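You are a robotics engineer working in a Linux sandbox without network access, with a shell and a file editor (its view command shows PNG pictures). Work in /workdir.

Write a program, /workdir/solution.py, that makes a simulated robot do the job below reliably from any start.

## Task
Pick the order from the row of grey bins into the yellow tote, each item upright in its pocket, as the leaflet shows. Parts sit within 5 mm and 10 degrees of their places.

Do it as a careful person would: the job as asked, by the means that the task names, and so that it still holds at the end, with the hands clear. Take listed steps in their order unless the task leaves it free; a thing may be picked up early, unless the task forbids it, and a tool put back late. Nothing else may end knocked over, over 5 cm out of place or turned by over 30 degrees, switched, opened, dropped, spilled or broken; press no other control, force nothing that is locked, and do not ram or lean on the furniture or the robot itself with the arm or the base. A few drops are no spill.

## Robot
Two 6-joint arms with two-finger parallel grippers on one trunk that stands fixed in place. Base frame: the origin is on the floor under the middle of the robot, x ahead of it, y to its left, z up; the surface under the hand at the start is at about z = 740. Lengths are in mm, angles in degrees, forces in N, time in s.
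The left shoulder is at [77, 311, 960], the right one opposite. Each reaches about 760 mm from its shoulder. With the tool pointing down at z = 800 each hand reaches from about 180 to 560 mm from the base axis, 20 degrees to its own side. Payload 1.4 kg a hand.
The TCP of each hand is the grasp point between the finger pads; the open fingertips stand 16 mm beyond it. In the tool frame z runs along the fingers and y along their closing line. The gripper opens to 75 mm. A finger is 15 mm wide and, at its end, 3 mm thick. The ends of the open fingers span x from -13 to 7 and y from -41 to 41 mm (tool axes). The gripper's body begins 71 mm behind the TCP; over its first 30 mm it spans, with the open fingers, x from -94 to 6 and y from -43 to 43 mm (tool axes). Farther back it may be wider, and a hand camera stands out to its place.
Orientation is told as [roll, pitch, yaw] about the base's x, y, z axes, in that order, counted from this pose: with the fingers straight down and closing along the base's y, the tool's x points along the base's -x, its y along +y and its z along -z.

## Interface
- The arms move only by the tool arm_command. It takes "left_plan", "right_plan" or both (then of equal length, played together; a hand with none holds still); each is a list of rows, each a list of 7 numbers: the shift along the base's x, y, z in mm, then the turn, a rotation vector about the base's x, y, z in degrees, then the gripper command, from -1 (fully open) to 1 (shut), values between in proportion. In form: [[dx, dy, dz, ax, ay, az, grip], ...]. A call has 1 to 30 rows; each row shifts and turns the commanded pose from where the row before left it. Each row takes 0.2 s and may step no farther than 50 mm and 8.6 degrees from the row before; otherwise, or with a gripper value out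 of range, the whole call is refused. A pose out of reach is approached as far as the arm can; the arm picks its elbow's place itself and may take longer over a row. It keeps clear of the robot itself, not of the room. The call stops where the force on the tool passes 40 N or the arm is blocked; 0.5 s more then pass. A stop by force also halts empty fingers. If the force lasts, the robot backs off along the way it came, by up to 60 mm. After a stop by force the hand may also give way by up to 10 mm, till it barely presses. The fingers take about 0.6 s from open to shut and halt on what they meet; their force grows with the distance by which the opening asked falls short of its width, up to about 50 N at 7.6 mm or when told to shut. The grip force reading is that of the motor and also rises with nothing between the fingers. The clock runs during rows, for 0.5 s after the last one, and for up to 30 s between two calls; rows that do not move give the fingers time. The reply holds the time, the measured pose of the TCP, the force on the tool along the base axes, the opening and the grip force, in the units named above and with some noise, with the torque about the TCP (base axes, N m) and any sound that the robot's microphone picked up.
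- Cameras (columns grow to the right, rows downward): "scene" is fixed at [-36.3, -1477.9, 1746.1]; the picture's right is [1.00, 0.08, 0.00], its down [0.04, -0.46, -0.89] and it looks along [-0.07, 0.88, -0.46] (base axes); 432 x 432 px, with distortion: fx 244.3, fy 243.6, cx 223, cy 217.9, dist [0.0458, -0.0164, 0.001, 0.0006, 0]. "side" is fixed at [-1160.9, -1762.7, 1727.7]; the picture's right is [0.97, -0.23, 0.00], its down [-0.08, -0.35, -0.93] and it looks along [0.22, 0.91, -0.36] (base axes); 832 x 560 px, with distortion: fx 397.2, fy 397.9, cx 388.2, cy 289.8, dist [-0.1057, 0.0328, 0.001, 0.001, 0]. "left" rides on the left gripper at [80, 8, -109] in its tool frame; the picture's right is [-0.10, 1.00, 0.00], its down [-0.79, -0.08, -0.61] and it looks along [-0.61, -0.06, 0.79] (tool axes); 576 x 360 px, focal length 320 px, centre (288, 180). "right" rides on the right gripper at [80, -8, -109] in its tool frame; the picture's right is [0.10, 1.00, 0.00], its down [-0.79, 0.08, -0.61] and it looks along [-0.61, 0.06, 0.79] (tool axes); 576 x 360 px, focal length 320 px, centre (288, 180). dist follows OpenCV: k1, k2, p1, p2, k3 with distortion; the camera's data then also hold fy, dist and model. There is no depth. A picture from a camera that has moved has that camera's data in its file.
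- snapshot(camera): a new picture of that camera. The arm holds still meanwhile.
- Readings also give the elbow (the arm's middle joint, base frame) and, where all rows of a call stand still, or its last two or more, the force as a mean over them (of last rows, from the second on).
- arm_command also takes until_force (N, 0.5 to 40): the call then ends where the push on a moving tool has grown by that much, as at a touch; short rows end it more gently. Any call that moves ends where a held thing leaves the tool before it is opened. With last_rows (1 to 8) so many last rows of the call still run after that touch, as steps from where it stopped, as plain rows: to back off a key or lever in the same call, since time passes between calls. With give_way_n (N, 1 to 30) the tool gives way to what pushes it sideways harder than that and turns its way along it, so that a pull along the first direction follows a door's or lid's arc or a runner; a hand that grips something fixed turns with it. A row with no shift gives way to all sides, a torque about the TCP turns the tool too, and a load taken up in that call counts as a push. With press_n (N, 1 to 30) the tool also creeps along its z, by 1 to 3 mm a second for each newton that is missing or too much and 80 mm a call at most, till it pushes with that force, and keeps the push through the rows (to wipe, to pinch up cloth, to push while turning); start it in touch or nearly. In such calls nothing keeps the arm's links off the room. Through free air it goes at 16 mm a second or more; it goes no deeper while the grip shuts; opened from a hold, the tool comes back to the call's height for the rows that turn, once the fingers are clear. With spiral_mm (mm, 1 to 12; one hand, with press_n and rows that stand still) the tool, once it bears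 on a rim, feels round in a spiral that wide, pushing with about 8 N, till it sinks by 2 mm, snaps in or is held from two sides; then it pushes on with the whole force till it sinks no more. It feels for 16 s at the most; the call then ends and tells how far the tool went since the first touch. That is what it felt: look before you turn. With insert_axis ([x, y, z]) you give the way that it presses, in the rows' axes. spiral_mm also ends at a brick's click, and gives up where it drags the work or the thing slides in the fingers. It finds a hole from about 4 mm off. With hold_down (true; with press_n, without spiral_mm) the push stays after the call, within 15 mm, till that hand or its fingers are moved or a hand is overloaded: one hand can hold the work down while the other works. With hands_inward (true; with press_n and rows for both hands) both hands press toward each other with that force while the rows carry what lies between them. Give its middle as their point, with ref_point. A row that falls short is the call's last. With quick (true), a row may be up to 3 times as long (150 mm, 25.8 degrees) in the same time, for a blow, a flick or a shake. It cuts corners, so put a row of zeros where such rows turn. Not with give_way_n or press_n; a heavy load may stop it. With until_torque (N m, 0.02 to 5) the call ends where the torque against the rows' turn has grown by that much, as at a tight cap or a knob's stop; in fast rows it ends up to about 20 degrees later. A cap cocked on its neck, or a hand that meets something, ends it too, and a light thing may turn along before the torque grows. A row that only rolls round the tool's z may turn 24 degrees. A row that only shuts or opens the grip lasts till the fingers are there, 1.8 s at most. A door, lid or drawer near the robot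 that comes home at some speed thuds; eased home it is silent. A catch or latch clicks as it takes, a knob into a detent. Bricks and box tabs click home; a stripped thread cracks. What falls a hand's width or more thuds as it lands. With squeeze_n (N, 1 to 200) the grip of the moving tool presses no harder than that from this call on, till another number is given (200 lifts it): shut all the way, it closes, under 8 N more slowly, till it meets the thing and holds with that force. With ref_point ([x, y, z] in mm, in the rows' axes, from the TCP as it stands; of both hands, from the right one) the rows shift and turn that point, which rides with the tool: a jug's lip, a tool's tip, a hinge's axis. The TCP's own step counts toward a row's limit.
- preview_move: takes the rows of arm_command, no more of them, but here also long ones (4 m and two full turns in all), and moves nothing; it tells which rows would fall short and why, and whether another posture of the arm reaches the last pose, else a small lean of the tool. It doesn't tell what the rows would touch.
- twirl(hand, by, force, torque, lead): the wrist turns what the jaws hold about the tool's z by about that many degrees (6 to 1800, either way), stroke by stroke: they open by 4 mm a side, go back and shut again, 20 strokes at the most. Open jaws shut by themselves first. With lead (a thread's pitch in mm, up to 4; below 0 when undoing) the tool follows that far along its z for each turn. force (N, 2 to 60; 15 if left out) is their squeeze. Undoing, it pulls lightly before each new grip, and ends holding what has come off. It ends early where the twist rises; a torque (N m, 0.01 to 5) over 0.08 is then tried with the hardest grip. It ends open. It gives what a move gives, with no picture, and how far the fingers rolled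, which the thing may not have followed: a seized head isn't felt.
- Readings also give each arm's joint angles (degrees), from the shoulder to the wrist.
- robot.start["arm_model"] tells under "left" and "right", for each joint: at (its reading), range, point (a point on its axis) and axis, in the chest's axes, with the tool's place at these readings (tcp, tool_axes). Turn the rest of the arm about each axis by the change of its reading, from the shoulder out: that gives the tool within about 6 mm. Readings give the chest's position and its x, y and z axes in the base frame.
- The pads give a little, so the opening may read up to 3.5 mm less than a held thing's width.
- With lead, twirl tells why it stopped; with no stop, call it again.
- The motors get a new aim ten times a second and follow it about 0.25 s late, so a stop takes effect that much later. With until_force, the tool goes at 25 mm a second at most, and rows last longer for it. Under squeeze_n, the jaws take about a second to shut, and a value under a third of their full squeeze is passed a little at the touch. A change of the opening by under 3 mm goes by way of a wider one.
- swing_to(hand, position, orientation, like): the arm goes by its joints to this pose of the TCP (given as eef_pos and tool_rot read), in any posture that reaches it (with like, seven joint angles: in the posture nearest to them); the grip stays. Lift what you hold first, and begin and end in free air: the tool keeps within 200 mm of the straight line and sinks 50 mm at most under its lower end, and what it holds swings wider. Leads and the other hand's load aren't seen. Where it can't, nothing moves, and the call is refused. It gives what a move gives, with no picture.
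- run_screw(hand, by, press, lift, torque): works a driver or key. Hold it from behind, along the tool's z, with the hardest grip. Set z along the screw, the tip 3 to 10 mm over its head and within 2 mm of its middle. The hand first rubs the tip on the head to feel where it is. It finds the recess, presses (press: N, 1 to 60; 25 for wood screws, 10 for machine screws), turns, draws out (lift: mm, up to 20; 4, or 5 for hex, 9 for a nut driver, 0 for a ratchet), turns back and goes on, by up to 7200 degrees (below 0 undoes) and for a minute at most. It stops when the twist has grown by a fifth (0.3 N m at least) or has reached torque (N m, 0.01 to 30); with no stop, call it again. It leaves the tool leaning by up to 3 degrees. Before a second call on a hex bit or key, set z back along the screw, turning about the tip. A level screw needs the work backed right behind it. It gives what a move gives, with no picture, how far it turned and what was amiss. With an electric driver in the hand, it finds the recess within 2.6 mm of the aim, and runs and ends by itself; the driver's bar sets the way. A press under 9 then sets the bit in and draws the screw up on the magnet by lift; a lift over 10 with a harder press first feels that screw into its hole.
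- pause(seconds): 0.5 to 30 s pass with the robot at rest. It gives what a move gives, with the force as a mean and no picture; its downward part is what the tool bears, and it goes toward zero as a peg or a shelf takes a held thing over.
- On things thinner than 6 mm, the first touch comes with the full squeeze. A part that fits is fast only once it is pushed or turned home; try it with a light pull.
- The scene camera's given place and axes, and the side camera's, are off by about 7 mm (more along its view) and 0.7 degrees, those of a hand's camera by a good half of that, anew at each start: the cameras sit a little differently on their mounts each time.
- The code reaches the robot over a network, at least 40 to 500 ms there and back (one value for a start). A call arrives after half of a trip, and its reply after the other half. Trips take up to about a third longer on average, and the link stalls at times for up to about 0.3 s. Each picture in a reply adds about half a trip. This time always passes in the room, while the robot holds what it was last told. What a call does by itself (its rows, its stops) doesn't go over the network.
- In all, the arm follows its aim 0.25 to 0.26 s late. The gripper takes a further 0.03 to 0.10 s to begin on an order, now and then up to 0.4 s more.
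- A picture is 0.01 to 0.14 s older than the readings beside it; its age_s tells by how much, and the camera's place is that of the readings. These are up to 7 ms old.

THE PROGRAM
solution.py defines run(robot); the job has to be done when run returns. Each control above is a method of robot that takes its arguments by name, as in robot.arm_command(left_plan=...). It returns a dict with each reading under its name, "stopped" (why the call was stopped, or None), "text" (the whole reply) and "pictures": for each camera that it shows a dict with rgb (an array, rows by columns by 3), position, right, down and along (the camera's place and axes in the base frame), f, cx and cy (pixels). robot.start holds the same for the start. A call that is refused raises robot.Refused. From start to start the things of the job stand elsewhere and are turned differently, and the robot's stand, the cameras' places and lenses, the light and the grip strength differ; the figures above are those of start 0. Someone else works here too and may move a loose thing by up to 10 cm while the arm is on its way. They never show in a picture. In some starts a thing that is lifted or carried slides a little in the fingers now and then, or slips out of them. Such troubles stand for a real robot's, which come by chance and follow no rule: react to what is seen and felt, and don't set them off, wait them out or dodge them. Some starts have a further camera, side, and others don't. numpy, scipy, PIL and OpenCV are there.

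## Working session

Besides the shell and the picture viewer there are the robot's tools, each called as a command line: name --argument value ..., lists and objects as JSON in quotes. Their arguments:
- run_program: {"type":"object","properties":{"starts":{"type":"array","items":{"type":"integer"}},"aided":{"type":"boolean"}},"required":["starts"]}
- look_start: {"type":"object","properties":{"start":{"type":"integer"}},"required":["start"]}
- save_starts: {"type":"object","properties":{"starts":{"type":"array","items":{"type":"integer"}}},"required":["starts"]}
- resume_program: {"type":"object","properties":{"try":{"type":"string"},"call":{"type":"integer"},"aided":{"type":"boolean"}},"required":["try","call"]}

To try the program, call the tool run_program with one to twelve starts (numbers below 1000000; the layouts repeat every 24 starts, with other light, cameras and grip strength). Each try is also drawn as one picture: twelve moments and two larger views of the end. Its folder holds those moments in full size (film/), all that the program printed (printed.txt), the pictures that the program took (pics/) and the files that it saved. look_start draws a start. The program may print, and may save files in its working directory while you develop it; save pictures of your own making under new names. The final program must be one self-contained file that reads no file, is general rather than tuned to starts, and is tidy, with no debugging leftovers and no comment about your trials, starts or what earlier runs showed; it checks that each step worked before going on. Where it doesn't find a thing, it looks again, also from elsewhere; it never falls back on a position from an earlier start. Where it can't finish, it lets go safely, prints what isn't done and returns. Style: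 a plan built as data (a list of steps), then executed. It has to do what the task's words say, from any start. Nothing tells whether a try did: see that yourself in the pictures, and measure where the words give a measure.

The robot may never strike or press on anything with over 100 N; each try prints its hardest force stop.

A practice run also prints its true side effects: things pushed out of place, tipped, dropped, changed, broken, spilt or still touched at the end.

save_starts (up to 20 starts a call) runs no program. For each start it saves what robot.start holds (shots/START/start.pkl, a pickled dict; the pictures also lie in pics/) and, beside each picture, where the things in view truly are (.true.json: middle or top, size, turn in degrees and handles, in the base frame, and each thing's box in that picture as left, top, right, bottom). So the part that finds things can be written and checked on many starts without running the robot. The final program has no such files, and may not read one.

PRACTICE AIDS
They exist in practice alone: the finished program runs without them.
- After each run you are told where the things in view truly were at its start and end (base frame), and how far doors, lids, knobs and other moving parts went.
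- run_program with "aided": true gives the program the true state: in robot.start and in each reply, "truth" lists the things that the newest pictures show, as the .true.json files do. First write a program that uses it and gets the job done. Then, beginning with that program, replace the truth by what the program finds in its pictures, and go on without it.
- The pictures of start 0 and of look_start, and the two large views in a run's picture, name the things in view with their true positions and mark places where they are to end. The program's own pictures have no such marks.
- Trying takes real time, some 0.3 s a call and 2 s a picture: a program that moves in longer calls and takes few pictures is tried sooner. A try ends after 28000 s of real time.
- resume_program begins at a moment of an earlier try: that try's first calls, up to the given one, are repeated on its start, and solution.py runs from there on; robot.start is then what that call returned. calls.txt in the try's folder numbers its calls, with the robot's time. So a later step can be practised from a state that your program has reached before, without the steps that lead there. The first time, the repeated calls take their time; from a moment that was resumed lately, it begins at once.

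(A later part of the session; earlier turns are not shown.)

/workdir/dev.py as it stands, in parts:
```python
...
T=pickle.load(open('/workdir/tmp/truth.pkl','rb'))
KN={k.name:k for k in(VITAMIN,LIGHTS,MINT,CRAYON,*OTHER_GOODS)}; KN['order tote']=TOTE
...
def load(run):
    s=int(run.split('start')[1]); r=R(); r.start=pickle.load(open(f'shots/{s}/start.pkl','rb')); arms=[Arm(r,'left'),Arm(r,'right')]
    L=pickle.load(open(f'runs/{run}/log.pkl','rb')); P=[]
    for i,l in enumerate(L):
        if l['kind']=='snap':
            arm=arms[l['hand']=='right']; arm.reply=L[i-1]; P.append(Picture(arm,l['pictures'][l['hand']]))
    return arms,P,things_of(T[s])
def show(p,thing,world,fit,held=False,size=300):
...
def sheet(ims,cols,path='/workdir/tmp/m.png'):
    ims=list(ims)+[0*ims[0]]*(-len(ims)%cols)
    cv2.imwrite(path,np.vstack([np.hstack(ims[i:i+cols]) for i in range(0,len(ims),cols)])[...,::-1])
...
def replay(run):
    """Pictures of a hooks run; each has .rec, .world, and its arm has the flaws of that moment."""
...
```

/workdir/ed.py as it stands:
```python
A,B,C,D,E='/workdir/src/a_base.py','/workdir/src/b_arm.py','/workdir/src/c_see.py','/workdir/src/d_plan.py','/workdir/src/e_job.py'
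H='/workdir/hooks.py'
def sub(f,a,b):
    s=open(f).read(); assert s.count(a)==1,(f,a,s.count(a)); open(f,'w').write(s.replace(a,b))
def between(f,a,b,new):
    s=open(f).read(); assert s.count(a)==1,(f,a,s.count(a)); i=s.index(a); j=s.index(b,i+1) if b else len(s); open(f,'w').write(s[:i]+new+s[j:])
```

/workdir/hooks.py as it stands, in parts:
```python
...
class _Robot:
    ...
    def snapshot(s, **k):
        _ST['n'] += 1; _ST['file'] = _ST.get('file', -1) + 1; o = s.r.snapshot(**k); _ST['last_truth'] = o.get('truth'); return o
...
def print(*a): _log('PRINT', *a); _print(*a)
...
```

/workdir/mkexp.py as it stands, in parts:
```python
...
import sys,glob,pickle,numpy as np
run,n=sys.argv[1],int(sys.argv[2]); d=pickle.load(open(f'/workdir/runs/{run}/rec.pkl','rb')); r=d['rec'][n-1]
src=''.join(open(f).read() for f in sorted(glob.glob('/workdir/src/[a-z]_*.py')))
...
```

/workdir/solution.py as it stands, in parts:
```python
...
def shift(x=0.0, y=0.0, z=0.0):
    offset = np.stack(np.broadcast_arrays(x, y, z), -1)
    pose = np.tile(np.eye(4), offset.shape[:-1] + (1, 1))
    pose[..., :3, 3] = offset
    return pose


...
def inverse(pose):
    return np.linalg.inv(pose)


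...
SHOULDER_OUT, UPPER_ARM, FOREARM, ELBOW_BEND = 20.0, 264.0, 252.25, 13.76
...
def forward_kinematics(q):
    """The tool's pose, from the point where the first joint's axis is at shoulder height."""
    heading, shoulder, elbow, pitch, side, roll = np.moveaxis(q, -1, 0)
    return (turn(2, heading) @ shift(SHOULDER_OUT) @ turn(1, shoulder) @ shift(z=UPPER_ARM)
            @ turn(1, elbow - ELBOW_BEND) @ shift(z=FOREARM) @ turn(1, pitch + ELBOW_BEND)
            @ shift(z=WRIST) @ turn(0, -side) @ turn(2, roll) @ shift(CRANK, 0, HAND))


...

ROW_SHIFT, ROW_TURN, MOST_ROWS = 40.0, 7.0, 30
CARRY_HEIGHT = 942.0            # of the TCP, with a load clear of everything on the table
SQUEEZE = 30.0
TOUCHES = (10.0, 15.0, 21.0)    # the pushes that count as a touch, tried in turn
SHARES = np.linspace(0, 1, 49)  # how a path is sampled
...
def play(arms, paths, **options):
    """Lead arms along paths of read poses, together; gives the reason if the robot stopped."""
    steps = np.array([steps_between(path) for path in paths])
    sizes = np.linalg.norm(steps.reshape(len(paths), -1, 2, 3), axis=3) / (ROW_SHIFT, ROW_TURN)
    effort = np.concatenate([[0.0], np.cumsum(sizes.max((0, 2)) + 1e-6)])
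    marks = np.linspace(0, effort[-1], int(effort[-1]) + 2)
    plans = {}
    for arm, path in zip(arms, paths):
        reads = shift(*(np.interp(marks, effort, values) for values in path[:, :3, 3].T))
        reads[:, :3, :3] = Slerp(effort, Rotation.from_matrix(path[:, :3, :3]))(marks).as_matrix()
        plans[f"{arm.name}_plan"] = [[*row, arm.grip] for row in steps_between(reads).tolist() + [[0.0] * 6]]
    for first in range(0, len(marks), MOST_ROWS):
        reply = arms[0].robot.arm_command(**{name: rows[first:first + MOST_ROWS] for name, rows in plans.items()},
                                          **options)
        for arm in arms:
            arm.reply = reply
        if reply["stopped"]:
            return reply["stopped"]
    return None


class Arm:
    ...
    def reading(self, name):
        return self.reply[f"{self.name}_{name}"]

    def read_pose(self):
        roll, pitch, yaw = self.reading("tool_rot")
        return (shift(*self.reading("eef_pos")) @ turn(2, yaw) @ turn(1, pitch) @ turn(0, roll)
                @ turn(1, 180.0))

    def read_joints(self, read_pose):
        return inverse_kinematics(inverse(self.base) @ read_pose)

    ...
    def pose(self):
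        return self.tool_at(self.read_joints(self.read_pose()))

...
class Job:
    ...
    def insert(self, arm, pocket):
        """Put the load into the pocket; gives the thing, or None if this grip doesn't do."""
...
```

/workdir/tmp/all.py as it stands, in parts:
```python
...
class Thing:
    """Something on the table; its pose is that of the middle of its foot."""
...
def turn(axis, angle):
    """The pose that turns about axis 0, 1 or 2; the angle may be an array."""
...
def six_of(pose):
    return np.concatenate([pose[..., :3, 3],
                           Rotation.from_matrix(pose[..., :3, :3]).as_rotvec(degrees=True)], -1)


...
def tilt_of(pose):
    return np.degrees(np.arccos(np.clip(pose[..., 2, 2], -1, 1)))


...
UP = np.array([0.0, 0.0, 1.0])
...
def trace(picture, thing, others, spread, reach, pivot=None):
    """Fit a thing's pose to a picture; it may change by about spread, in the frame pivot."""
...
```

resume_program --try "016_start5" --call 138 --aided true

```text
start 5: the program ran to its end; ended at 198 s after 72 calls; force stops 0; side effects: pk jar2 is still touched; picture: runs/019_start5/film.png
truly, at the start (base frame, mm): order tote middle [597.0, -34.0, 762.0], turned -82.0 degrees; mint tin middle [338.0, -61.0, 787.0], turned -97.0 degrees; mint tin middle [415.0, -136.0, 787.0], turned 138.0 degrees; vitamin jar middle [389.0, 280.0, 787.0], turned -89.0 degrees; crayon box middle [386.0, -503.0, 786.0], turned 69.0 degrees; crayon box middle [515.0, -273.0, 786.0], turned 145.0 degrees; vitamin jar middle [321.0, 285.0, 787.0], turned -97.0 degrees; vitamin jar middle [525.0, 446.0, 783.0], turned -145.0 degrees; mint tin middle [407.0, -60.0, 787.0], turned -41.0 degrees; fairy light box middle [533.0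, 237.0, 785.0], turned -173.0 degrees; fairy light box middle [339.0, 96.0, 789.0], turned 160.0 degrees; liquorice tin middle [339.0, -147.0, 787.0], turned -136.0 degrees; zinc jar middle [326.0, 370.0, 787.0], turned -74.0 degrees; third pick bin middle [373.0, -101.0, 772.0], turned -89.0 degrees; fourth pick bin middle [378.0, -350.0, 772.0], turned -90.0 degrees; first pick bin middle [358.0, 327.0, 772.0], turned -94.0 degrees
truly, at the end (base frame, mm): order tote middle [597.0, -34.0, 762.0], turned -82.0 degrees; mint tin middle [338.0, -61.0, 787.0], turned -97.0 degrees; mint tin middle [415.0, -136.0, 787.0], turned 138.0 degrees; vitamin jar middle [389.0, 280.0, 787.0], turned -89.0 degrees; crayon box middle [386.0, -503.0, 786.0], turned 69.0 degrees; crayon box middle [515.0, -273.0, 786.0], turned 145.0 degrees; vitamin jar middle [473.0, 103.0, 921.0], turned -136.0 degrees; vitamin jar middle [629.0, 42.0, 789.0], turned -160.0 degrees; mint tin middle [407.0, -60.0, 787.0], turned -41.0 degrees; fairy light box middle [533.0, 237.0, 785.0], turned -173.0 degrees; fairy light box middle [339.0, 96.0, 789.0], turned 160.0 degrees; bulb box middle [411.0, 67.0, 783.0], turned -88.0 degrees; second pick bin middle [378.0, 110.0, 772.0], turned -90.0 degrees; chalk box middle [411.0, -395.0, 786.0], turned -86.0 degrees; fourth pick bin middle [378.0, -350.0, 772.0], turned -90.0 degrees; third pick bin middle [373.0, -101.0, 772.0], turned -89.0 degrees
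rest [-23.1  52.3  37.2  77.1  -2.8   1.7] [19.5  2.  -7. ] [-1.6  2.4  0.8 -6.8  2.  -1.1  0.1 -0.6  0.4  1.8]
same 3 fwd x [23, 12, 1, -3] z [5, 2, -2, -3] M -0.07 F [-5.6, 0.7, -1.8] [40.6 62.  52.1]
same 3 back x [-26, -22, -14, -7] z [-20, -15, -11, -6] M 0.02 F [7.7, -2.6, 0.4] [53.2 36.4 78.5]
same 5 fwd x [16, 7, -3, -5] z [3, 0, -3, -3] M -0.01 F [-2.8, 1.4, -2.9] [40.7 62.6 51.8]
same 5 back x [-24, -19, -9, -1] z [-18, -13, -6, -2] M 0.03 F [7.3, -3.5, 1.0] [53.6 34.4 79.4]
same 10 fwd x [-3, -3, -3, -3] z [-3, -3, -3, -3] M 0.04 F [-1.5, 0.6, -2.5] [41.3 61.1 52.6]
same 10 back x [1, 1, 1, 1] z [-1, 0, 0, 0] M -0.03 F [1.1, -0.8, 0.6] [51.3 37.8 76. ]
same 5 fwd x [8, -1, -4, -4] z [2, -2, -3, -3] M 0.04 F [-3.6, 0.7, -2.1] [41.8 61.3 53.9]
same 5 back x [-14, -6, 1, 1] z [-9, -4, -1, -1] M 0.02 F [7.5, -3.2, 0.6] [52.  37.  77.1]
pitch 5 fwd x [-1, -1, -1, -1] z [-8, -8, -8, -8] M -0.01 F [-7.3, 2.7, -2.9] [52.5 36.7 53.4]
pitch 5 back x [1, 1, 1, 1] z [0, 0, 0, 0] M -0.02 F [-1.0, 0.4, -1.2] [52.1 37.8 76.3]
pitch 3 fwd x [1, 1, 1, 1] z [-4, -4, -4, -4] M 0.0 F [-7.0, 1.8, -3.1] [52.9 36.  68.1]
pitch 3 back x [2, 2, 2, 2] z [-1, -1, -1, -1] M -0.05 F [-3.9, 1.0, -2.3] [52.3 36.9 77.1]
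shoulder 4 fwd x [3, -1, -1, -1] z [0, -2, -2, -2] M 0.03 F [4.8, -2.3, 0.4] [41.9 37.8 76.9]
shoulder 4 back x [2, 2, 2, 2] z [-1, -1, -1, -1] M 0.05 F [-1.5, 0.1, 0.4] [52.5 36.  78.2]
```

```bash
cd /workdir && python3 - <<'EOF'
import pickle,glob,numpy as np
np.set_printoptions(precision=1,suppress=True,linewidth=200)
for f in sorted(glob.glob('runs/01[56]_*/rec.pkl')):
    d=pickle.load(open(f,'rb'))
    for n in('left','right'): print(f[5:16],n[0],d['flaws'][n][:6],d['flaws'][n][6:10].round(2).tolist(),d['flaws'][n][10:16])
EOF
python3 - <<'EOF'
import sys; sys.path.insert(0,'/workdir')
from ed import *
sub(B,'''    sizes = np.linalg.norm(steps.reshape(len(paths), -1, 2, 3), axis=3) / (ROW_SHIFT, ROW_TURN)
    effort = np.concatenate([[0.0], np.cumsum(sizes.max((0, 2)) + 1e-6)])
''','''    sizes = (np.linalg.norm(steps.reshape(len(paths), -1, 2, 3), axis=3) / (ROW_SHIFT, ROW_TURN)).max((0, 2))
    for arm, path in zip(arms, paths):
        bends = np.clip(arm.read_joints(path)[:, 2] - ELBOW_BEND, 14.0, 90.0)
        sizes = np.maximum(sizes, abs(np.diff(1 / np.sin(np.radians(bends)))) / ROW_STRETCH)
    effort = np.concatenate([[0.0], np.cumsum(sizes + 1e-6)])
''')
sub(B,'''ROW_SHIFT, ROW_TURN, MOST_ROWS = 40.0, 7.0, 30
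''','''ROW_SHIFT, ROW_TURN, MOST_ROWS = 40.0, 7.0, 30
ROW_STRETCH = 0.07              # a nearly straight elbow strays from its reading unless it goes slowly
''')
EOF
cat > x2.py <<'EOF'
def go(job,robot,arm):
    global ROW_STRETCH
    def err():
        o=robot.snapshot(camera='left'); m=(arm.pose@inverse(arm.load.hold)@shift(z=43))
        t=min((t for t in o['truth'] if 'vitamin' in t['name']),key=lambda t:np.linalg.norm(t['centre']-m[:3,3]))
        return arm.pose[:3,:3].T@(t['centre']-m[:3,3])
    def jmove(q1):
        q0=arm.read_joints(arm.read_pose()); c=arm.reply['clock']
        play([arm],[arm.base@forward_kinematics(q0+np.outer(SHARES,q1-q0))])
    e0=err(); A=arm.read_joints(arm.read_pose())
    def test(tag,qs):
        for q in qs:
            jmove(q); es=[err()-e0 for _ in range(2)]
            print(tag,'x',[round(e[0]) for e in es],'z',[round(e[2]) for e in es],np.array(arm.reading('joint angles'))[[1,3,4]])
    d=np.array([0,-11,24,-24,0,0.])
    for ROW_STRETCH in (0.2,0.12,0.07):
        test(ROW_STRETCH,[A+d/4,A+d/2,A+d,A+d/2,A,A-d/4,A+d,A])
EOF
python3 mkexp.py 016_start5 31 x2.py && python3 -m py_compile solution.py && echo ok
```

```text
015_start0/ l [ 0.   0.7  0.9  4.9  1.1 -2.6] [0.07, -0.22, 0.67, 1.37] [ 4.2 -2.3 -5.3 -0.  -1.4  0. ]
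015_start0/ r [ 0.4  0.3  0.6  2.4 -1.8  0.4] [0.07, -0.12, 0.5, -1.24] [-4.2  2.3 -2.9  0.3 -0.9  0. ]
015_start10 l [-0.5  0.4  0.4 -3.7  0.5  2.9] [0.06, -0.12, 0.49, 1.58] [-4.  -1.6  0.2 -0.  -1.2 -0. ]
015_start10 r [ 0.1  0.2  0.8 -1.4 -1.6  1.8] [0.05, -0.09, 0.32, 1.48] [ 4.   1.6  0.7 -0.  -1.   0. ]
015_start13 l [ 0.4 -0.3  0.2  0.2 -0.3 -4.7] [0.07, 0.04, 0.63, 0.83] [ 4.1  4.3 -4.9 -0.  -1.2  0. ]
015_start13 r [ 0.1 -0.1 -0.2 -2.6  2.   2.3] [0.06, 0.02, 0.4, 2.16] [-4.1 -4.3 -2.5 -0.3 -1.1  0. ]
015_start21 l [-0.3  0.3 -0.7 -2.5  0.6 -1. ] [0.05, 0.12, 0.38, -0.74] [-5.5  0.7 -0.   0.1 -1.  -0. ]
015_start21 r [-0.3 -0.6  2.9 -1.   0.9  1. ] [0.1, -0.34, 0.58, 0.94] [ 5.5 -0.7 -3.8  0.  -1.5 -0. ]
015_start3/ l [-0.1  0.6 -1.2 -2.6  0.3 -4. ] [0.03, 0.18, 0.33, 0.79] [-6.1  1.3  0.9  0.1 -1.1 -0. ]
015_start3/ r [-0.5 -1.   1.1 -0.3  1.3  1. ] [0.07, -0.13, 0.48, -0.62] [ 6.1 -1.3 -4.7 -0.2 -0.5 -0. ]
015_start4/ l [-0.2 -0.3  0.9  2.4 -2.2 -9.4] [0.07, -0.12, 0.56, -0.92] [ 0.7  6.5 -4.9  0.3 -1.  -0. ]
015_start4/ r [ 0.1 -0.1 -0.1  3.  -1.2  2.4] [0.06, -0.03, 0.65, -2.17] [-0.7 -6.5 -7.1  0.3 -0.9  0. ]
015_start5/ l [-1.7  0.6 -0.2 -6.4  1.5 -0.4] [0.06, -0.23, 0.36, 3.33] [-21.5   1.2   6.1   0.6  -0.1  -0. ]
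015_start5/ r [-0.5 -1.3  1.6  3.4 -0.3 -2.5] [0.07, -0.22, 0.46, -0.55] [21.5 -1.1 -2.8 -0.2  0.1 -0. ]
015_start6/ l [ 0.4  0.9  0.5  2.6  0.8 -0.1] [0.05, -0.15, 0.46, -2.92] [ 0.6  2.7 -3.7 -0.  -1.2  0. ]
015_start6/ r [-0.3 -0.1  0.5  0.5  2.1  4.2] [0.06, -0.04, 0.44, -1.92] [-0.6 -2.7 -4.2  0.1 -1.  -0. ]
016_start17 l [-0.  0. -0.  0. -0.  0.] [0.05, 0.1, 0.5, 0.8] [ 0.   0.  -7.  -0.  -0.9  0. ]
016_start17 r [ 0.  -0.7  1.4 -0.7 -1.4 -0.7] [0.06, -0.05, 0.13, -1.4] [-0.   0.  -1.8 -0.1 -1.   0. ]
016_start4/ l [-0.4  0.9  0.3  2.  -2.2 -9.4] [0.05, -0.07, 0.63, 0.8] [-0.3  8.1 -4.2 -0.  -1.5 -0. ]
016_start4/ r [ 0.3 -0.  -0.1  2.9 -1.2  2.3] [0.06, -0.0, 0.62, -2.73] [ 0.3 -8.1 -7.3  0.3 -1.1  0. ]
016_start5/ l [-1.6  2.4  0.8 -6.8  2.  -1.1] [0.05, -0.57, 0.37, 1.77] [-22.1   2.3  10.7   0.4  -0.5  -0. ]
016_start5/ r [-0.7  0.9  0.5  3.6 -0.2 -2.7] [0.02, -0.23, 0.44, -0.45] [22.1 -2.3 -1.1  0.2 -0.4 -0. ]
016_start8/ l [-0. -0.  0.  0.  0. -0.] [0.05, 0.1, 0.5, 0.8] [-0.   0.  -7.  -0.  -0.9 -0. ]
016_start8/ r [ 0.  -0.7  0.6  1.  -0.9 -0.7] [0.06, -0.0, 0.47, 2.09] [ 0.   0.  -4.  -0.3 -0.7  0. ]
ok
```

resume_program --try "016_start5" --call 138 --aided true

```text
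start 5: the program ran to its end; ended at 229 s after 74 calls; force stops 0; side effects: pk jar2 is still touched; picture: runs/020_start5/film.png
truly, at the start (base frame, mm): order tote middle [597.0, -34.0, 762.0], turned -82.0 degrees; mint tin middle [338.0, -61.0, 787.0], turned -97.0 degrees; mint tin middle [415.0, -136.0, 787.0], turned 138.0 degrees; vitamin jar middle [389.0, 280.0, 787.0], turned -89.0 degrees; crayon box middle [386.0, -503.0, 786.0], turned 69.0 degrees; crayon box middle [515.0, -273.0, 786.0], turned 145.0 degrees; vitamin jar middle [321.0, 285.0, 787.0], turned -97.0 degrees; vitamin jar middle [525.0, 446.0, 783.0], turned -145.0 degrees; mint tin middle [407.0, -60.0, 787.0], turned -41.0 degrees; fairy light box middle [533.0, 237.0, 785.0], turned -173.0 degrees; fairy light box middle [339.0, 96.0, 789.0], turned 160.0 degrees; liquorice tin middle [339.0, -147.0, 787.0], turned -136.0 degrees; zinc jar middle [326.0, 370.0, 787.0], turned -74.0 degrees; third pick bin middle [373.0, -101.0, 772.0], turned -89.0 degrees; fourth pick bin middle [378.0, -350.0, 772.0], turned -90.0 degrees; first pick bin middle [358.0, 327.0, 772.0], turned -94.0 degrees
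truly, at the end (base frame, mm): order tote middle [597.0, -34.0, 762.0], turned -82.0 degrees; mint tin middle [338.0, -61.0, 787.0], turned -97.0 degrees; mint tin middle [415.0, -136.0, 787.0], turned 138.0 degrees; vitamin jar middle [389.0, 280.0, 787.0], turned -89.0 degrees; crayon box middle [386.0, -503.0, 786.0], turned 69.0 degrees; crayon box middle [515.0, -273.0, 786.0], turned 145.0 degrees; vitamin jar middle [478.0, 103.0, 921.0], turned -137.0 degrees; vitamin jar middle [629.0, 42.0, 789.0], turned -160.0 degrees; mint tin middle [407.0, -60.0, 787.0], turned -41.0 degrees; fairy light box middle [533.0, 237.0, 785.0], turned -173.0 degrees; fairy light box middle [339.0, 96.0, 789.0], turned 160.0 degrees; bulb box middle [411.0, 67.0, 783.0], turned -88.0 degrees; second pick bin middle [378.0, 110.0, 772.0], turned -90.0 degrees; chalk box middle [411.0, -395.0, 786.0], turned -86.0 degrees; fourth pick bin middle [378.0, -350.0, 772.0], turned -90.0 degrees; third pick bin middle [373.0, -101.0, 772.0], turned -89.0 degrees
0.2 x [-3, -3] z [0, 0] [49.3 43.3 71. ]
0.2 x [-3, -3] z [-1, -1] [46.8 49.3 65.1]
0.2 x [-5, -5] z [-1, -1] [41.5 60.9 53.5]
0.2 x [-5, -5] z [-1, -1] [46.1 49.7 64.5]
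0.2 x [0, 0] z [1, 1] [52.3 37.  77.3]
0.2 x [3, 4] z [1, 1] [54.6 32.1 82.6]
0.2 x [10, 0] z [4, 1] [41.  62.7 52.3]
0.2 x [-12, -3] z [-7, -2] [53.  34.4 78.4]
0.12 x [-3, -3] z [-1, -1] [49.5 43.5 71. ]
0.12 x [-4, -4] z [-1, -1] [47.2 48.9 65.3]
0.12 x [-5, -5] z [-2, -2] [41.4 61.3 53.1]
0.12 x [-4, -4] z [-1, -1] [46.  49.9 64.4]
0.12 x [1, 1] z [1, 1] [53.5 35.3 78.7]
0.12 x [4, 4] z [2, 2] [54.1 32.8 81.8]
0.12 x [-5, -5] z [-1, -1] [41.8 60.7 54.1]
0.12 x [-1, -1] z [0, 0] [51.5 38.  76.2]
0.07 x [-2, -2] z [0, 0] [49.5 43.5 71. ]
0.07 x [-4, -4] z [-1, -1] [47.4 48.  66.1]
0.07 x [-5, -5] z [-2, -2] [41.2 61.1 53.1]
0.07 x [-4, -4] z [-1, -1] [46.3 49.9 64.6]
0.07 x [1, 1] z [0, 0] [52.7 36.4 77.6]
0.07 x [4, 4] z [1, 1] [54.3 32.4 82.2]
0.07 x [-5, -5] z [-1, -1] [42.2 59.9 54.4]
0.07 x [-1, -1] z [0, 0] [51.1 38.7 76.1]
```

```bash
cd /workdir; grep -h "SLID\|still\|choose_grip\|PRINT" runs/016_start5/log.txt runs/016_start4/log.txt | sed -E 's/  +/ /g' | cut -c1-130
```

```text
[ 80 94] choose_grip (-1, 1) left Grip(lean=50, depth=25, quarter=0) True cpu 0.1
[ 97 115] still pic 24 match 0.92 px 0.1 n 7213 [ 0. 0.1 -0. 0. -0.1 -0.1]
[101 120] still pic 25 match 0.94 px 0.1 n 7213 [ 0. 0.1 0.1 -0.1 0.1 -0.1]
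[115 134] choose_grip (-2, 1) left Grip(lean=45, depth=18, quarter=0) True cpu 0.1
[136 155] SLID pic 30 match 0.45 px 3.1 n 3274 [ 3.2 0.5 1.5 -1.4 9.6 0.8]
[136 155] PRINT put vitamin jar 2 into its pocket: the tote does not show well enough
[138 155] still pic 31 match 0.44 px 0.5 n 3274 [-0.6 2.1 0.5 -5. -0.4 -4.3]
[142 163] still pic 32 match 0.79 px 2.0 n 3274 [-1.7 -0.3 -1.8 1.2 -6.6 -0.3]
[152 176] choose_grip (-2, 1) left Grip(lean=45, depth=25, quarter=0) True cpu 0.1
[166 192] still pic 36 match 0.73 px 0.2 n 7000 [-0.1 0. 0.4 -1.4 0.1 -0.6]
[171 197] still pic 37 match 0.93 px 0.4 n 7000 [-0.3 0.1 0.9 -1.6 0.3 -0.8]
[186 214] choose_grip (0, -1) left Grip(lean=45, depth=25, quarter=0) True cpu 0.2
[190 220] PRINT put vitamin jar 3 into its pocket: the vitamin jar is not where it was seen
[194 224] choose_grip (0, -1) left Grip(lean=45, depth=25, quarter=0) True cpu 0.2
[209 243] SLID pic 44 match 0.92 px 4.9 n 252 [ 1. -3.5 -2.5 7.2 2.4 -2.3]
[213 248] SLID pic 45 match 0.81 px 12.6 n 252 [ 9.5 4.7 -11.9 -2.2 6. 3.8]
[220 253] still pic 46 match 0.82 px 0.9 n 252 [ 5.1 1.4 -4.2 0.6 -0.4 0.8]
[229 268] PRINT put vitamin jar 3 into its pocket: the left arm did not arrive (it fell short)
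[232 269] SLID pic 47 match 0.82 px 5.3 n 252 [ 5.5 -0.7 2.1 0.7 18.4 -0.8]
[237 275] SLID pic 48 match 0.82 px 7.2 n 252 [ 5.8 1.4 0.1 1. 5.8 -0. ]
[237 275] PRINT put vitamin jar 3 into its pocket: there is no free spot for the vitamin jar
[241 278] SLID pic 49 match 0.82 px 3.2 n 252 [-2. -1. 0.6 -2.8 -6.3 -0.4]
[245 283] SLID pic 50 match 0.81 px 17.4 n 252 [16.1 1.6 1.9 -0.5 28.2 1.5]
[245 283] PRINT put vitamin jar 3 into its pocket: there is no free spot for the vitamin jar
[248 285] SLID pic 51 match 0.82 px 10.7 n 252 [-2.2 0.4 -3.9 -0.5 -2.5 1.1]
[248 285] PRINT put vitamin jar 3 into its pocket: there is no free spot for the vitamin jar
[250 285] SLID pic 52 match 0.82 px 6.9 n 252 [-0.3 1.4 -4.5 1. -3.6 -0.5]
[250 285] PRINT take the hands clear: there is no free spot for the vitamin jar
[252 285] SLID pic 53 match 0.82 px 6.2 n 252 [17.9 0.3 -5.2 -0.5 25.3 0.8]
[252 285] PRINT take the hands clear: there is no free spot for the vitamin jar
[254 285] SLID pic 54 match 0.82 px 32.3 n 252 [ 39.1 3.5 -12.6 -0.1 39.9 1. ]
[254 285] PRINT take the hands clear: there is no free spot for the vitamin jar
[256 285] SLID pic 55 match 0.81 px 13.2 n 252 [ 2.6 1.4 8.5 0.4 20.5 0.7]
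[256 285] PRINT take the hands clear: there is no free spot for the vitamin jar
[258 285] still pic 56 match 0.81 px 1.9 n 252 [-2.1 -0.1 5. -0.3 3.6 0. ]
[258 285] PRINT take the hands clear: there is no free spot for the vitamin jar
[258 285] PRINT Not done: put vitamin jar 3 into its pocket
[258 285] PRINT Not done: put fairy light box 1 into its pocket
[258 285] PRINT Not done: put fairy light box 2 into its pocket
[258 285] PRINT Not done: put mint tin 1 into its pocket
[258 285] PRINT Not done: put mint tin 2 into its pocket
[258 285] PRINT Not done: put mint tin 3 into its pocket
[258 285] PRINT Not done: put crayon box 1 into its pocket
[258 285] PRINT Not done: put crayon box 2 into its pocket
[258 285] PRINT Not done: take the hands clear
[ 80 88] choose_grip (0, -1) left Grip(lean=40, depth=25, quarter=0) True cpu 0.1
[ 93 104] still pic 24 match 0.78 px 0.2 n 7446 [ 0.3 -0. -0.5 -0. -0.3 0.1]
[ 97 108] still pic 25 match 0.84 px 0.1 n 7446 [ 0.2 0. -0.3 -0.2 -0.2 -0.1]
[110 124] choose_grip (-1, 1) left Grip(lean=35, depth=25, quarter=0) True cpu 0.3
[119 136] PRINT put vitamin jar 2 into its pocket: the vitamin jar slipped out of the fingers
[122 138] choose_grip (-1, 1) left Grip(lean=35, depth=25, quarter=0) True cpu 0.2
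[136 153] still pic 33 match 0.86 px 0.2 n 7409 [ 0.2 -0. -0.3 0.2 -0. 0.1]
[140 157] still pic 34 match 0.88 px 0.1 n 7409 [ 0.2 0. -0.4 -0. -0.2 -0.1]
[194 218] choose_grip (-2, 1) left Grip(lean=45, depth=25, quarter=0) True cpu 0.3
[207 234] still pic 52 match 0.95 px 0.2 n 3173 [ 0.6 -0. -0.5 0.2 0.2 -0. ]
[211 239] still pic 53 match 0.71 px 1.9 n 3173 [ 4.9 0.9 -2.4 -0.2 5.8 -0.1]
[224 253] choose_grip (2, 1) left Grip(lean=0, depth=32, quarter=0) True cpu 0.0
[243 273] still pic 60 match 0.94 px 0.1 n 8389 [-0. -0. 0.1 0. 0.1 0.1]
[247 281] still pic 61 match 0.93 px 0.1 n 8389 [ 0. -0. 0. 0. 0.1 0.1]
[261 298] choose_grip (1, 1) left Grip(lean=20, depth=25, quarter=0) True cpu 0.1
[276 317] still pic 66 match 0.85 px 0.1 n 6234 [ 0.1 0.1 -0.1 -0.2 0.1 -0.2]
[280 322] still pic 67 match 0.84 px 0.1 n 6234 [ 0.2 0.3 -0.2 -0.4 0.1 -0.4]
[296 344] choose_grip (-1, -1) right Grip(lean=25, depth=25, quarter=0) True cpu 0.2
[311 360] still pic 72 match 0.92 px 0.1 n 6148 [-0.1 0.1 0.4 -0.1 0.2 -0.2]
[315 365] still pic 73 match 0.92 px 0.2 n 6148 [-0.1 0.1 0.3 -0.2 0.1 -0.3]
[329 381] choose_grip (-2, -1) right Grip(lean=0, depth=25, quarter=0) True cpu 0.3
[344 399] SLID pic 78 match 0.15 px 7.3 n 4895 [ 0.8 1.3 7.2 -0.2 9.1 -2.1]
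[348 406] SLID pic 79 match 0.19 px 7.6 n 4895 [ 8.2 4.5 -2.9 -6.9 8.4 -14.7]
[362 424] choose_grip (0, 1) right Grip(lean=15, depth=25, quarter=0) True cpu 0.4
[377 440] still pic 84 match 0.48 px 2.0 n 3111 [ 1.8 -0.7 0. 2. 3.2 4.7]
[381 445] still pic 85 match 0.61 px 1.4 n 3111 [ 1.3 -0.5 -0.2 1.7 2.1 3.7]
[395 462] choose_grip (2, -1) right Grip(lean=60, depth=12, quarter=90) True cpu 0.0
[409 480] still pic 90 match 0.90 px 0.4 n 2908 [ 1.5 0.5 0.6 -1.7 6.4 -1.2]
[409 480] PRINT put crayon box 1 into its pocket: the tote does not show well enough
[411 480] still pic 91 match 0.90 px 0.4 n 2908 [ 1.5 0.5 0.6 -1.7 6.2 -1.1]
[415 486] still pic 92 match 0.92 px 0.2 n 2908 [-0.1 0.5 0.1 -1.7 -0.1 -1.1]
[424 502] choose_grip (2, -1) left Grip(lean=30, depth=25, quarter=90) True cpu 0.1
[438 517] still pic 96 match 0.84 px 0.2 n 7859 [-0.1 -0.1 0.3 0.1 0.3 0.2]
[442 522] still pic 97 match 0.92 px 0.1 n 7859 [ 0. -0.1 0.1 0.1 0.2 0.2]
[454 537] choose_grip (1, -1) right Grip(lean=45, depth=12, quarter=90) True cpu 0.1
[467 552] still pic 102 match 0.88 px 0.2 n 7600 [ 0. -0.1 0.1 0.3 0.1 0.3]
[471 557] still pic 103 match 0.89 px 0.2 n 7600 [-0.1 -0.1 0.3 0.5 0.3 0.4]
```

```bash
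cd /workdir && cat > t46.py <<'EOF'
from dev import *
ims=[]
for run,ns in (('016_start5',(29,30,31,43,44,46)),('016_start4',(77,78,79,83,84,85,89,90,92))):
    g=replay(run)
    for n in ns:
        p=g(n); im=np.ascontiguousarray(np.clip(p.rgb*1.3,0,255).astype('u1')[::-1,::-1]); cv2.putText(im,f'{run[4:]} {n}',(4,16),0,.55,(255,255,0),2)
        ims.append(cv2.resize(im,None,fx=.66,fy=.66,interpolation=cv2.INTER_AREA))
sheet(ims,3)
EOF
python3 t46.py
```

```text
(no output)
```

View /workdir/tmp/m.png

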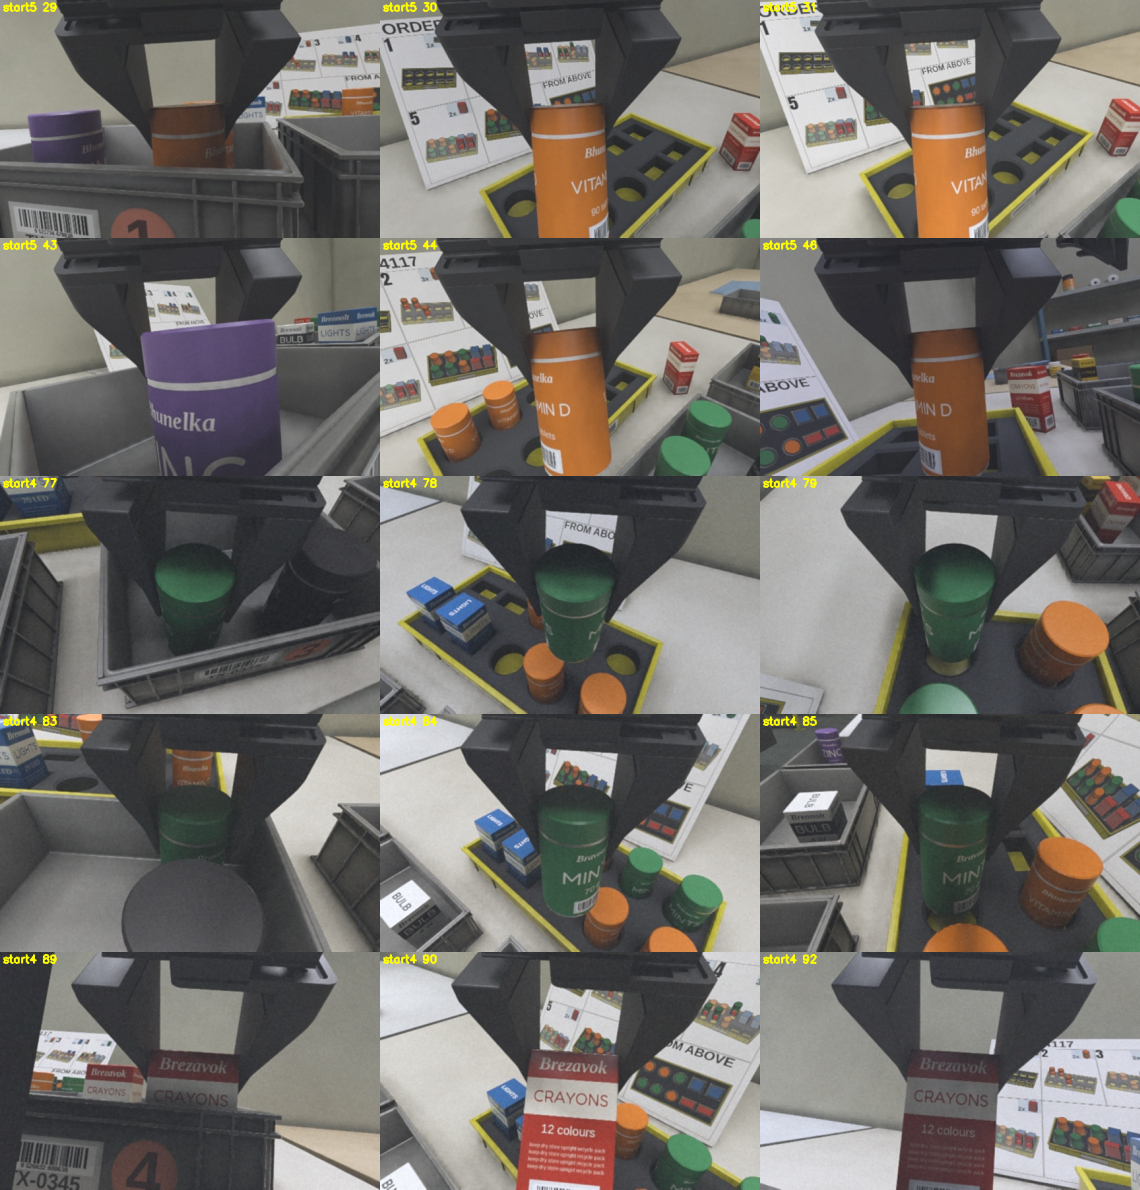

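```bash
cd /workdir && cat t36.py; grep -n "def check_load" -A28 old/src_015/e_job.py; python3 t36.py 015_start5 015_start3 2>&1 | head -50
```

```text
from dev import *
# held item: fitted vs true (relative to the tote so the gauge cancels)
for run in sys.argv[1:]:
    g=replay(run); out=[]
    tt=[t for r in g.d['rec'] for t in r['truth'] or [] if t['name']=='order tote'][-1]
    for r in g.d['rec']:
        if not r['hold'] or not r['truth']: continue
        f=[f for f in r['fits'] if f[0]=='check_load']
        if not f: continue
        _,name,before,after,match,_,_=f[0]
        tote=[w for w in r['world'] if w[0]=='tote'][0][1]
        off=tote[:3,3]-np.array([*tt['centre'][:2],740])
        h=KN[name].height/2
        c0=(before@shift(z=h))[:3,3]-off; c1=(after@shift(z=h))[:3,3]-off
        c=[t for t in r['truth'] if t['name']==name]
        if not c: continue
        t=min(c,key=lambda t:np.linalg.norm(np.array(t['centre'])-c0))
        print(run[4:],r['n'],name[:3],f'm{match:.2f} prior',c0-t['centre'],'fit',c1-t['centre'],f"tilt prior {tilt_of(before):.0f} fit {tilt_of(after):.0f} true {t['tilt']}")
188:    def check_load(self, arm, picture):
189-        """Measure how the load sits in the fingers; it may have slid."""
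190-        load, tool = arm.load, picture.tool
191-        fit = trace(picture, Thing(load.thing.kind, tool @ inverse(load.hold)), [], SLIDE_SPREAD, 12, tool)
192-        if fit.match > 0.4:
193-            load.hold = inverse(fit.pose) @ tool
194-
195-    # ----- Deciding -----
196-
197-    def onward_costs(self, kind, pocket, obstacles):
198-        """Free spots to change the grip at, and the cost of going on from each to the pocket."""
199-        insert = grip_costs(self.arms, kind, pocket_pose(self.tote.pose, pocket)[None], obstacles, "insert")[0]
200-        spots = free_spots(kind, self.surface, obstacles)
201-        easiest = insert <= np.sort(insert, axis=None)[7]
202-        onward = grip_costs(self.arms, kind, spots, obstacles, "take", easiest & np.isfinite(insert)) + insert
203-        onward = onward.min((1, 2))
204-        best = np.argsort(onward)[:np.clip(np.isfinite(onward).sum(), 1, 200)]
205-        return spots[best], onward[best]
206-
207-    def choose_thing(self, kind):
208-        """The thing for the next pocket, such that the rest of its kind have good ways too."""
209-        things, pockets = self.loose(kind), self.empty_pockets(kind)
210-        inserts = grip_costs(self.arms, kind, np.array([pocket_pose(self.tote.pose, pocket) for pocket in pockets]),
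211-                             self.world, "insert")
212-        takes = [grip_costs(self.arms, kind, thing.pose[None], self.without(thing), "take")[0] for thing in things]
213-        costs = np.array([[min((take + insert).min(), take.min() + insert.min() + REGRIP_COST, 1e3)
214-                           for take in takes] for insert in inserts])
215-        costs[0] *= 1.5
216-        rows, columns = linear_sum_assignment(costs)
start5 43 vit m0.73 prior [ 4.3 -2.9  1.7] fit [ 2.5 -2.   1.1] tilt prior 28 fit 29 true 28
start5 44 vit m0.60 prior [-1.1  0.1 -2.7] fit [-1.1  0.1  2.2] tilt prior 0 fit 1 true 1
start5 48 vit m0.62 prior [ 0.7  1.6 -0.4] fit [-1.8  2.4 -0.6] tilt prior 23 fit 23 true 23
start5 49 vit m0.60 prior [ 1.3 -0.3  0.1] fit [ 2.6 -0.3 -0.9] tilt prior 1 fit 1 true 1
start5 53 vit m0.70 prior [ 1.7 -2.5  2.3] fit [-0.1 -1.3  1.5] tilt prior 23 fit 24 true 23
start5 54 vit m0.73 prior [-0.2 -1.7  0. ] fit [-0.  -2.  -0.5] tilt prior 0 fit 1 true 1
start5 58 fai m0.45 prior [ 2.6  5.5 16. ] fit [ 4.7  6.3 10.9] tilt prior 20 fit 10 true 9
start5 59 fai m0.81 prior [ 1.2 -1.9  9.6] fit [ 1.4 -1.8 -3. ] tilt prior 0 fit 0 true 1
start5 62 fai m0.15 prior [ 4.3  0.7 22.6] fit [ 3.6  0.3 15.2] tilt prior 23 fit 22 true 3
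start5 63 fai m0.13 prior [-2.9  0.6 25.9] fit [-7.7  0.1 25.7] tilt prior 1 fit 0 true 17
start5 64 fai m0.20 prior [-2.5  2.3 12.2] fit [-8.1  1.6 11.4] tilt prior 2 fit 7 true 9
start3 23 vit m0.70 prior [-1.3 -0.  -2.1] fit [-0.6  0.1 -0. ] tilt prior 22 fit 22 true 22
start3 24 vit m0.76 prior [-0.7 -2.3 -1.2] fit [ 0.  -2.6 -1. ] tilt prior 0 fit 0 true 0
start3 28 vit m0.66 prior [-0.8 -0.4 -3.1] fit [-3.2  0.3 -7.7] tilt prior 22 fit 24 true 22
start3 29 vit m0.61 prior [-0.8  1.4 -8.4] fit [  0.4   1.6 -10.1] tilt prior 0 fit 1 true 2
start3 33 vit m0.71 prior [-1.3  0.1 -1.9] fit [-0.8  0.3 -0.9] tilt prior 10 fit 6 true 9
start3 34 vit m0.73 prior [ 0.4 -1.8 -0.9] fit [ 0.5 -1.9 -0.8] tilt prior 0 fit 0 true 3
start3 38 fai m0.57 prior [-0.2 -0.9  4.1] fit [ 1.8 -1.9 -1.9] tilt prior 26 fit 22 true 22
start3 39 fai m0.60 prior [ 3.4  0.  -1.7] fit [ 3.7  0.1 -2. ] tilt prior 1 fit 0 true 0
start3 43 fai m0.86 prior [-0.7 -1.1 -2.7] fit [ 2.4 -2.6 -1.7] tilt prior 34 fit 33 true 34
start3 44 fai m0.80 prior [ 3.2 -1.   0.3] fit [ 2.  -0.8 -0.8] tilt prior 1 fit 3 true 1
start3 48 min m0.47 prior [ 0.9 -0.9  1.7] fit [-0.9 -0.3 -0.5] tilt prior 32 fit 30 true 30
start3 49 min m0.47 prior [-1.2  0.5 -3.2] fit [ 0.4  0.  -4.4] tilt prior 0 fit 2 true 0
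start3 53 min m0.61 prior [-1.9 -0.5 -1.5] fit [-0.3 -0.2 -1.5] tilt prior 24 fit 24 true 24
start3 54 min m0.62 prior [0.9 0.1 5.9] fit [ 0.8 -0.  -1. ] tilt prior 0 fit 2 true 0
start3 58 min m0.68 prior [-2.1  0.4  0.1] fit [-0.8  0.  -0.1] tilt prior 49 fit 48 true 49
start3 59 min m0.50 prior [ 1.3  0.7 -0. ] fit [ 3.1  0.2 -5.3] tilt prior 0 fit 0 true 1
start3 63 cra m0.70 prior [-1.7 -0.4  1.9] fit [ 0.1 -1.1 -1.9] tilt prior 25 fit 21 true 20
start3 64 cra m0.70 prior [ 0.4 -0.5  1.5] fit [-0.1 -3.8 -1.3] tilt prior 1 fit 6 true 6
start3 68 cra m0.54 prior [ 3.6  3.3 -0.7] fit [ 3.7  3.1 -4. ] tilt prior 20 fit 18 true 17
start3 69 cra m0.75 prior [-1.1  5.7 -1.2] fit [-0.7  6.2 -4.8] tilt prior 0 fit 7 true 2
```

```bash
cd /workdir && cat > t47.py <<'EOF'
from dev import *
def held_fit(picture,kind,hold,spread=np.array([12,1.5,12,1.5,12,2.])):
    tool=picture.tool; fits=[]
    for down in (0,16):
        for pitch in (0,-14,14):
            start=shift(z=-down)@tool@turn(1,pitch)@inverse(hold)
            fits.append(trace(picture,Thing(kind,start),[],spread,14,tool))
    return fits
ims=[]
for run in sys.argv[1:]:
    g=replay(run); prior=None
    for r in g.d['rec']:
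        if not r['hold']: prior=None; continue
        if prior is None: prior=r['hold'][1]; k=0
        k+=1
        if k>3: continue
        p=g(r['n']); kind=KN[r['hold'][0]]; t0=time.time()
        fits=held_fit(p,kind,prior); b=max(fits,key=lambda f:f.match); P=p.tool@inverse(prior)
        f0=trace(p,Thing(kind,P),[],np.array([1.5,1.5,1.5,1,1,2.]),4,p.tool)
        ax=P[:3,:3].T@p.tool[:3,1]; fw=np.cross(ax,UP)
        def d(f):
            s=six_of(inverse(P)@f.pose); return f"m{f.match:.2f} foot {s[:3]@fw:5.1f} z {s[2]:5.1f} pitch {s[3:]@ax:5.1f}"
        print(run[1:3]+run[9:],r['n'],kind.name[:3],f'lean {180-tilt_of(prior):.0f} tilt {tilt_of(P):2.0f} | m0 {f0.match:.2f} |',d(fits[0]),'|',d(b) if b is not fits[0] else '')
        ims.append(show(p,Thing(kind,P),[],b,True,230)); cv2.putText(ims[-1],f"{run[9:]} {r['n']}",(150,15),0,.5,(255,255,0))
sheet(ims[:30],6)
EOF
time python3 t47.py 016_start4 015_start5 016_start5
```

```text
164 24 vit lean 40 tilt 21 | m0 0.52 | m0.60 foot   2.8 z   0.4 pitch   4.6 | 
164 25 vit lean 40 tilt  0 | m0 0.57 | m0.55 foot  -0.1 z   4.5 pitch   0.4 | m0.65 foot   3.7 z -24.8 pitch  -2.9
164 33 vit lean 35 tilt 18 | m0 0.52 | m0.55 foot   0.5 z   2.4 pitch   5.6 | 
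164 34 vit lean 35 tilt  0 | m0 0.54 | m0.60 foot   3.2 z   0.8 pitch   2.8 | 
164 52 vit lean 45 tilt 26 | m0 0.57 | m0.57 foot   5.1 z  -1.1 pitch   1.9 | m0.63 foot  -2.4 z -20.1 pitch   3.7
164 53 vit lean 45 tilt  0 | m0 0.35 | m0.33 foot   0.8 z   2.3 pitch   2.7 | m0.54 foot  -2.6 z -19.7 pitch   4.8
164 54 vit lean 45 tilt  0 | m0 0.26 | m0.31 foot   2.3 z   1.8 pitch   0.4 | m0.53 foot  -4.5 z -18.9 pitch   6.9
164 60 fai lean 0 tilt 10 | m0 0.76 | m0.77 foot  -0.4 z   1.2 pitch   0.3 | m0.78 foot  -0.4 z   1.2 pitch   0.3
164 61 fai lean 0 tilt  0 | m0 0.79 | m0.79 foot  -0.5 z   1.1 pitch   0.5 | 
164 66 fai lean 20 tilt  8 | m0 0.61 | m0.62 foot   2.9 z  -0.9 pitch   0.6 | 
164 67 fai lean 20 tilt  0 | m0 0.50 | m0.53 foot   3.6 z  -0.4 pitch   0.1 | 
164 72 min lean 25 tilt 15 | m0 0.53 | m0.56 foot   1.0 z   4.5 pitch  -1.9 | 
164 73 min lean 25 tilt  0 | m0 0.48 | m0.47 foot   1.8 z   0.3 pitch   4.9 | m0.50 foot   4.8 z   0.2 pitch  -4.5
164 78 min lean 0 tilt 10 | m0 0.66 | m0.65 foot   2.4 z   4.3 pitch   0.2 | 
164 79 min lean 0 tilt  0 | m0 0.64 | m0.70 foot   3.9 z  -2.1 pitch  -2.4 | 
164 84 min lean 15 tilt  5 | m0 0.48 | m0.55 foot   7.3 z  -6.0 pitch  -1.0 | m0.62 foot  10.5 z  -8.9 pitch  -8.2
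164 85 min lean 15 tilt  0 | m0 0.47 | m0.53 foot   5.2 z  -2.7 pitch  -0.5 | 
164 90 cra lean 60 tilt 44 | m0 0.70 | m0.70 foot   0.6 z  -0.0 pitch   0.3 | m0.73 foot  -0.3 z -11.5 pitch   1.4
164 91 cra lean 60 tilt 44 | m0 0.71 | m0.70 foot  -0.3 z  -0.1 pitch   1.6 | m0.73 foot   0.6 z -11.5 pitch  -0.1
164 92 cra lean 60 tilt  0 | m0 0.57 | m0.57 foot   1.6 z -10.6 pitch   0.2 | m0.66 foot   1.7 z -13.4 pitch  -0.0
164 96 cra lean 30 tilt 16 | m0 0.56 | m0.63 foot   3.8 z  -3.5 pitch  -1.5 | m0.65 foot   8.4 z  -7.4 pitch  -7.1
164 97 cra lean 30 tilt  0 | m0 0.63 | m0.60 foot   3.1 z  -2.6 pitch  -0.4 | m0.66 foot   1.7 z  -1.2 pitch   0.6
164 102 cra lean 45 tilt 30 | m0 0.63 | m0.67 foot   0.5 z  -2.3 pitch   0.4 | 
164 103 cra lean 45 tilt  0 | m0 0.74 | m0.78 foot   0.9 z  -1.0 pitch   1.9 | m0.79 foot   0.7 z  -1.0 pitch   2.2
155 43 vit lean 50 tilt 28 | m0 0.72 | m0.73 foot  -2.4 z  -1.6 pitch   1.1 | m0.87 foot  -2.6 z -17.2 pitch   0.8
155 44 vit lean 50 tilt  1 | m0 0.59 | m0.61 foot  -1.2 z   3.3 pitch  -0.0 | m0.85 foot  -1.8 z -17.1 pitch   0.4
155 48 vit lean 45 tilt 23 | m0 0.67 | m0.62 foot  -3.7 z  -1.5 pitch   1.8 | 
155 49 vit lean 45 tilt  1 | m0 0.59 | m0.58 foot   4.3 z  -3.6 pitch  -5.3 | m0.61 foot  -0.7 z  -2.4 pitch  -0.7
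155 53 vit lean 45 tilt 23 | m0 0.72 | m0.72 foot  -2.7 z  -1.6 pitch   1.3 | m0.77 foot  -3.1 z  -1.5 pitch   2.1
155 54 vit lean 45 tilt  1 | m0 0.76 | m0.75 foot  -1.7 z  -2.1 pitch   0.3 | m0.77 foot  -3.5 z  -2.1 pitch   3.2
155 58 fai lean 35 tilt 20 | m0 0.28 | m0.50 foot  11.6 z  -3.3 pitch -10.2 | m0.88 foot  13.6 z -15.7 pitch  -9.8
155 59 fai lean 35 tilt  9 | m0 0.20 | m0.33 foot  10.5 z   0.8 pitch  -9.2 | m0.80 foot  13.7 z -15.7 pitch  -9.8
155 62 fai lean 40 tilt 23 | m0 0.20 | m0.32 foot  17.7 z  -5.5 pitch -19.6 | m0.88 foot  23.5 z -22.8 pitch -19.4
155 63 fai lean 40 tilt  1 | m0 0.07 | m0.19 foot   8.4 z   0.1 pitch -14.6 | m0.81 foot  16.9 z -27.8 pitch -15.5
155 64 fai lean 40 tilt  2 | m0 0.12 | m0.22 foot  -0.1 z  -0.5 pitch  -6.7 | m0.73 foot   1.9 z -24.2 pitch  -6.1
165 24 vit lean 50 tilt 26 | m0 0.75 | m0.72 foot  -3.4 z  -2.5 pitch   1.8 | m0.90 foot  -3.4 z -18.3 pitch   1.2
165 25 vit lean 50 tilt  0 | m0 0.65 | m0.65 foot  -1.6 z  -1.9 pitch  -0.7 | m0.85 foot  -2.2 z -18.3 pitch   0.2
165 30 vit lean 45 tilt 26 | m0 0.90 | m0.88 foot  -5.8 z  -4.8 pitch   0.6 | 
165 31 vit lean 45 tilt 26 | m0 0.87 | m0.86 foot  -6.4 z  -4.7 pitch   0.8 | m0.87 foot  -6.6 z  -4.6 pitch   1.1
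165 32 vit lean 45 tilt 10 | m0 0.65 | m0.66 foot  -4.4 z  -5.0 pitch   0.1 | m0.67 foot  -5.1 z -16.0 pitch   0.9
165 36 vit lean 45 tilt 25 | m0 0.60 | m0.61 foot  -0.9 z   2.3 pitch  -0.1 | m0.61 foot  -2.1 z  -2.6 pitch   1.6
165 37 vit lean 45 tilt  0 | m0 0.56 | m0.58 foot  -0.3 z   1.7 pitch   0.2 | m0.74 foot  -0.0 z -22.9 pitch  -0.0
165 44 vit lean 45 tilt 23 | m0 0.69 | m0.68 foot  -3.4 z  -2.7 pitch   0.4 | m0.68 foot  -3.2 z  -2.6 pitch   0.2
165 45 vit lean 45 tilt  7 | m0 0.65 | m0.66 foot  -2.2 z  -2.3 pitch  -0.4 | m0.67 foot  -2.3 z  -2.3 pitch  -0.3
165 46 vit lean 45 tilt 10 | m0 0.61 | m0.62 foot  -1.9 z  -2.5 pitch  -0.7 | m0.64 foot  -1.7 z -11.3 pitch  -0.1
real	0m10.800s
user	0m10.854s
sys	0m0.060s
```

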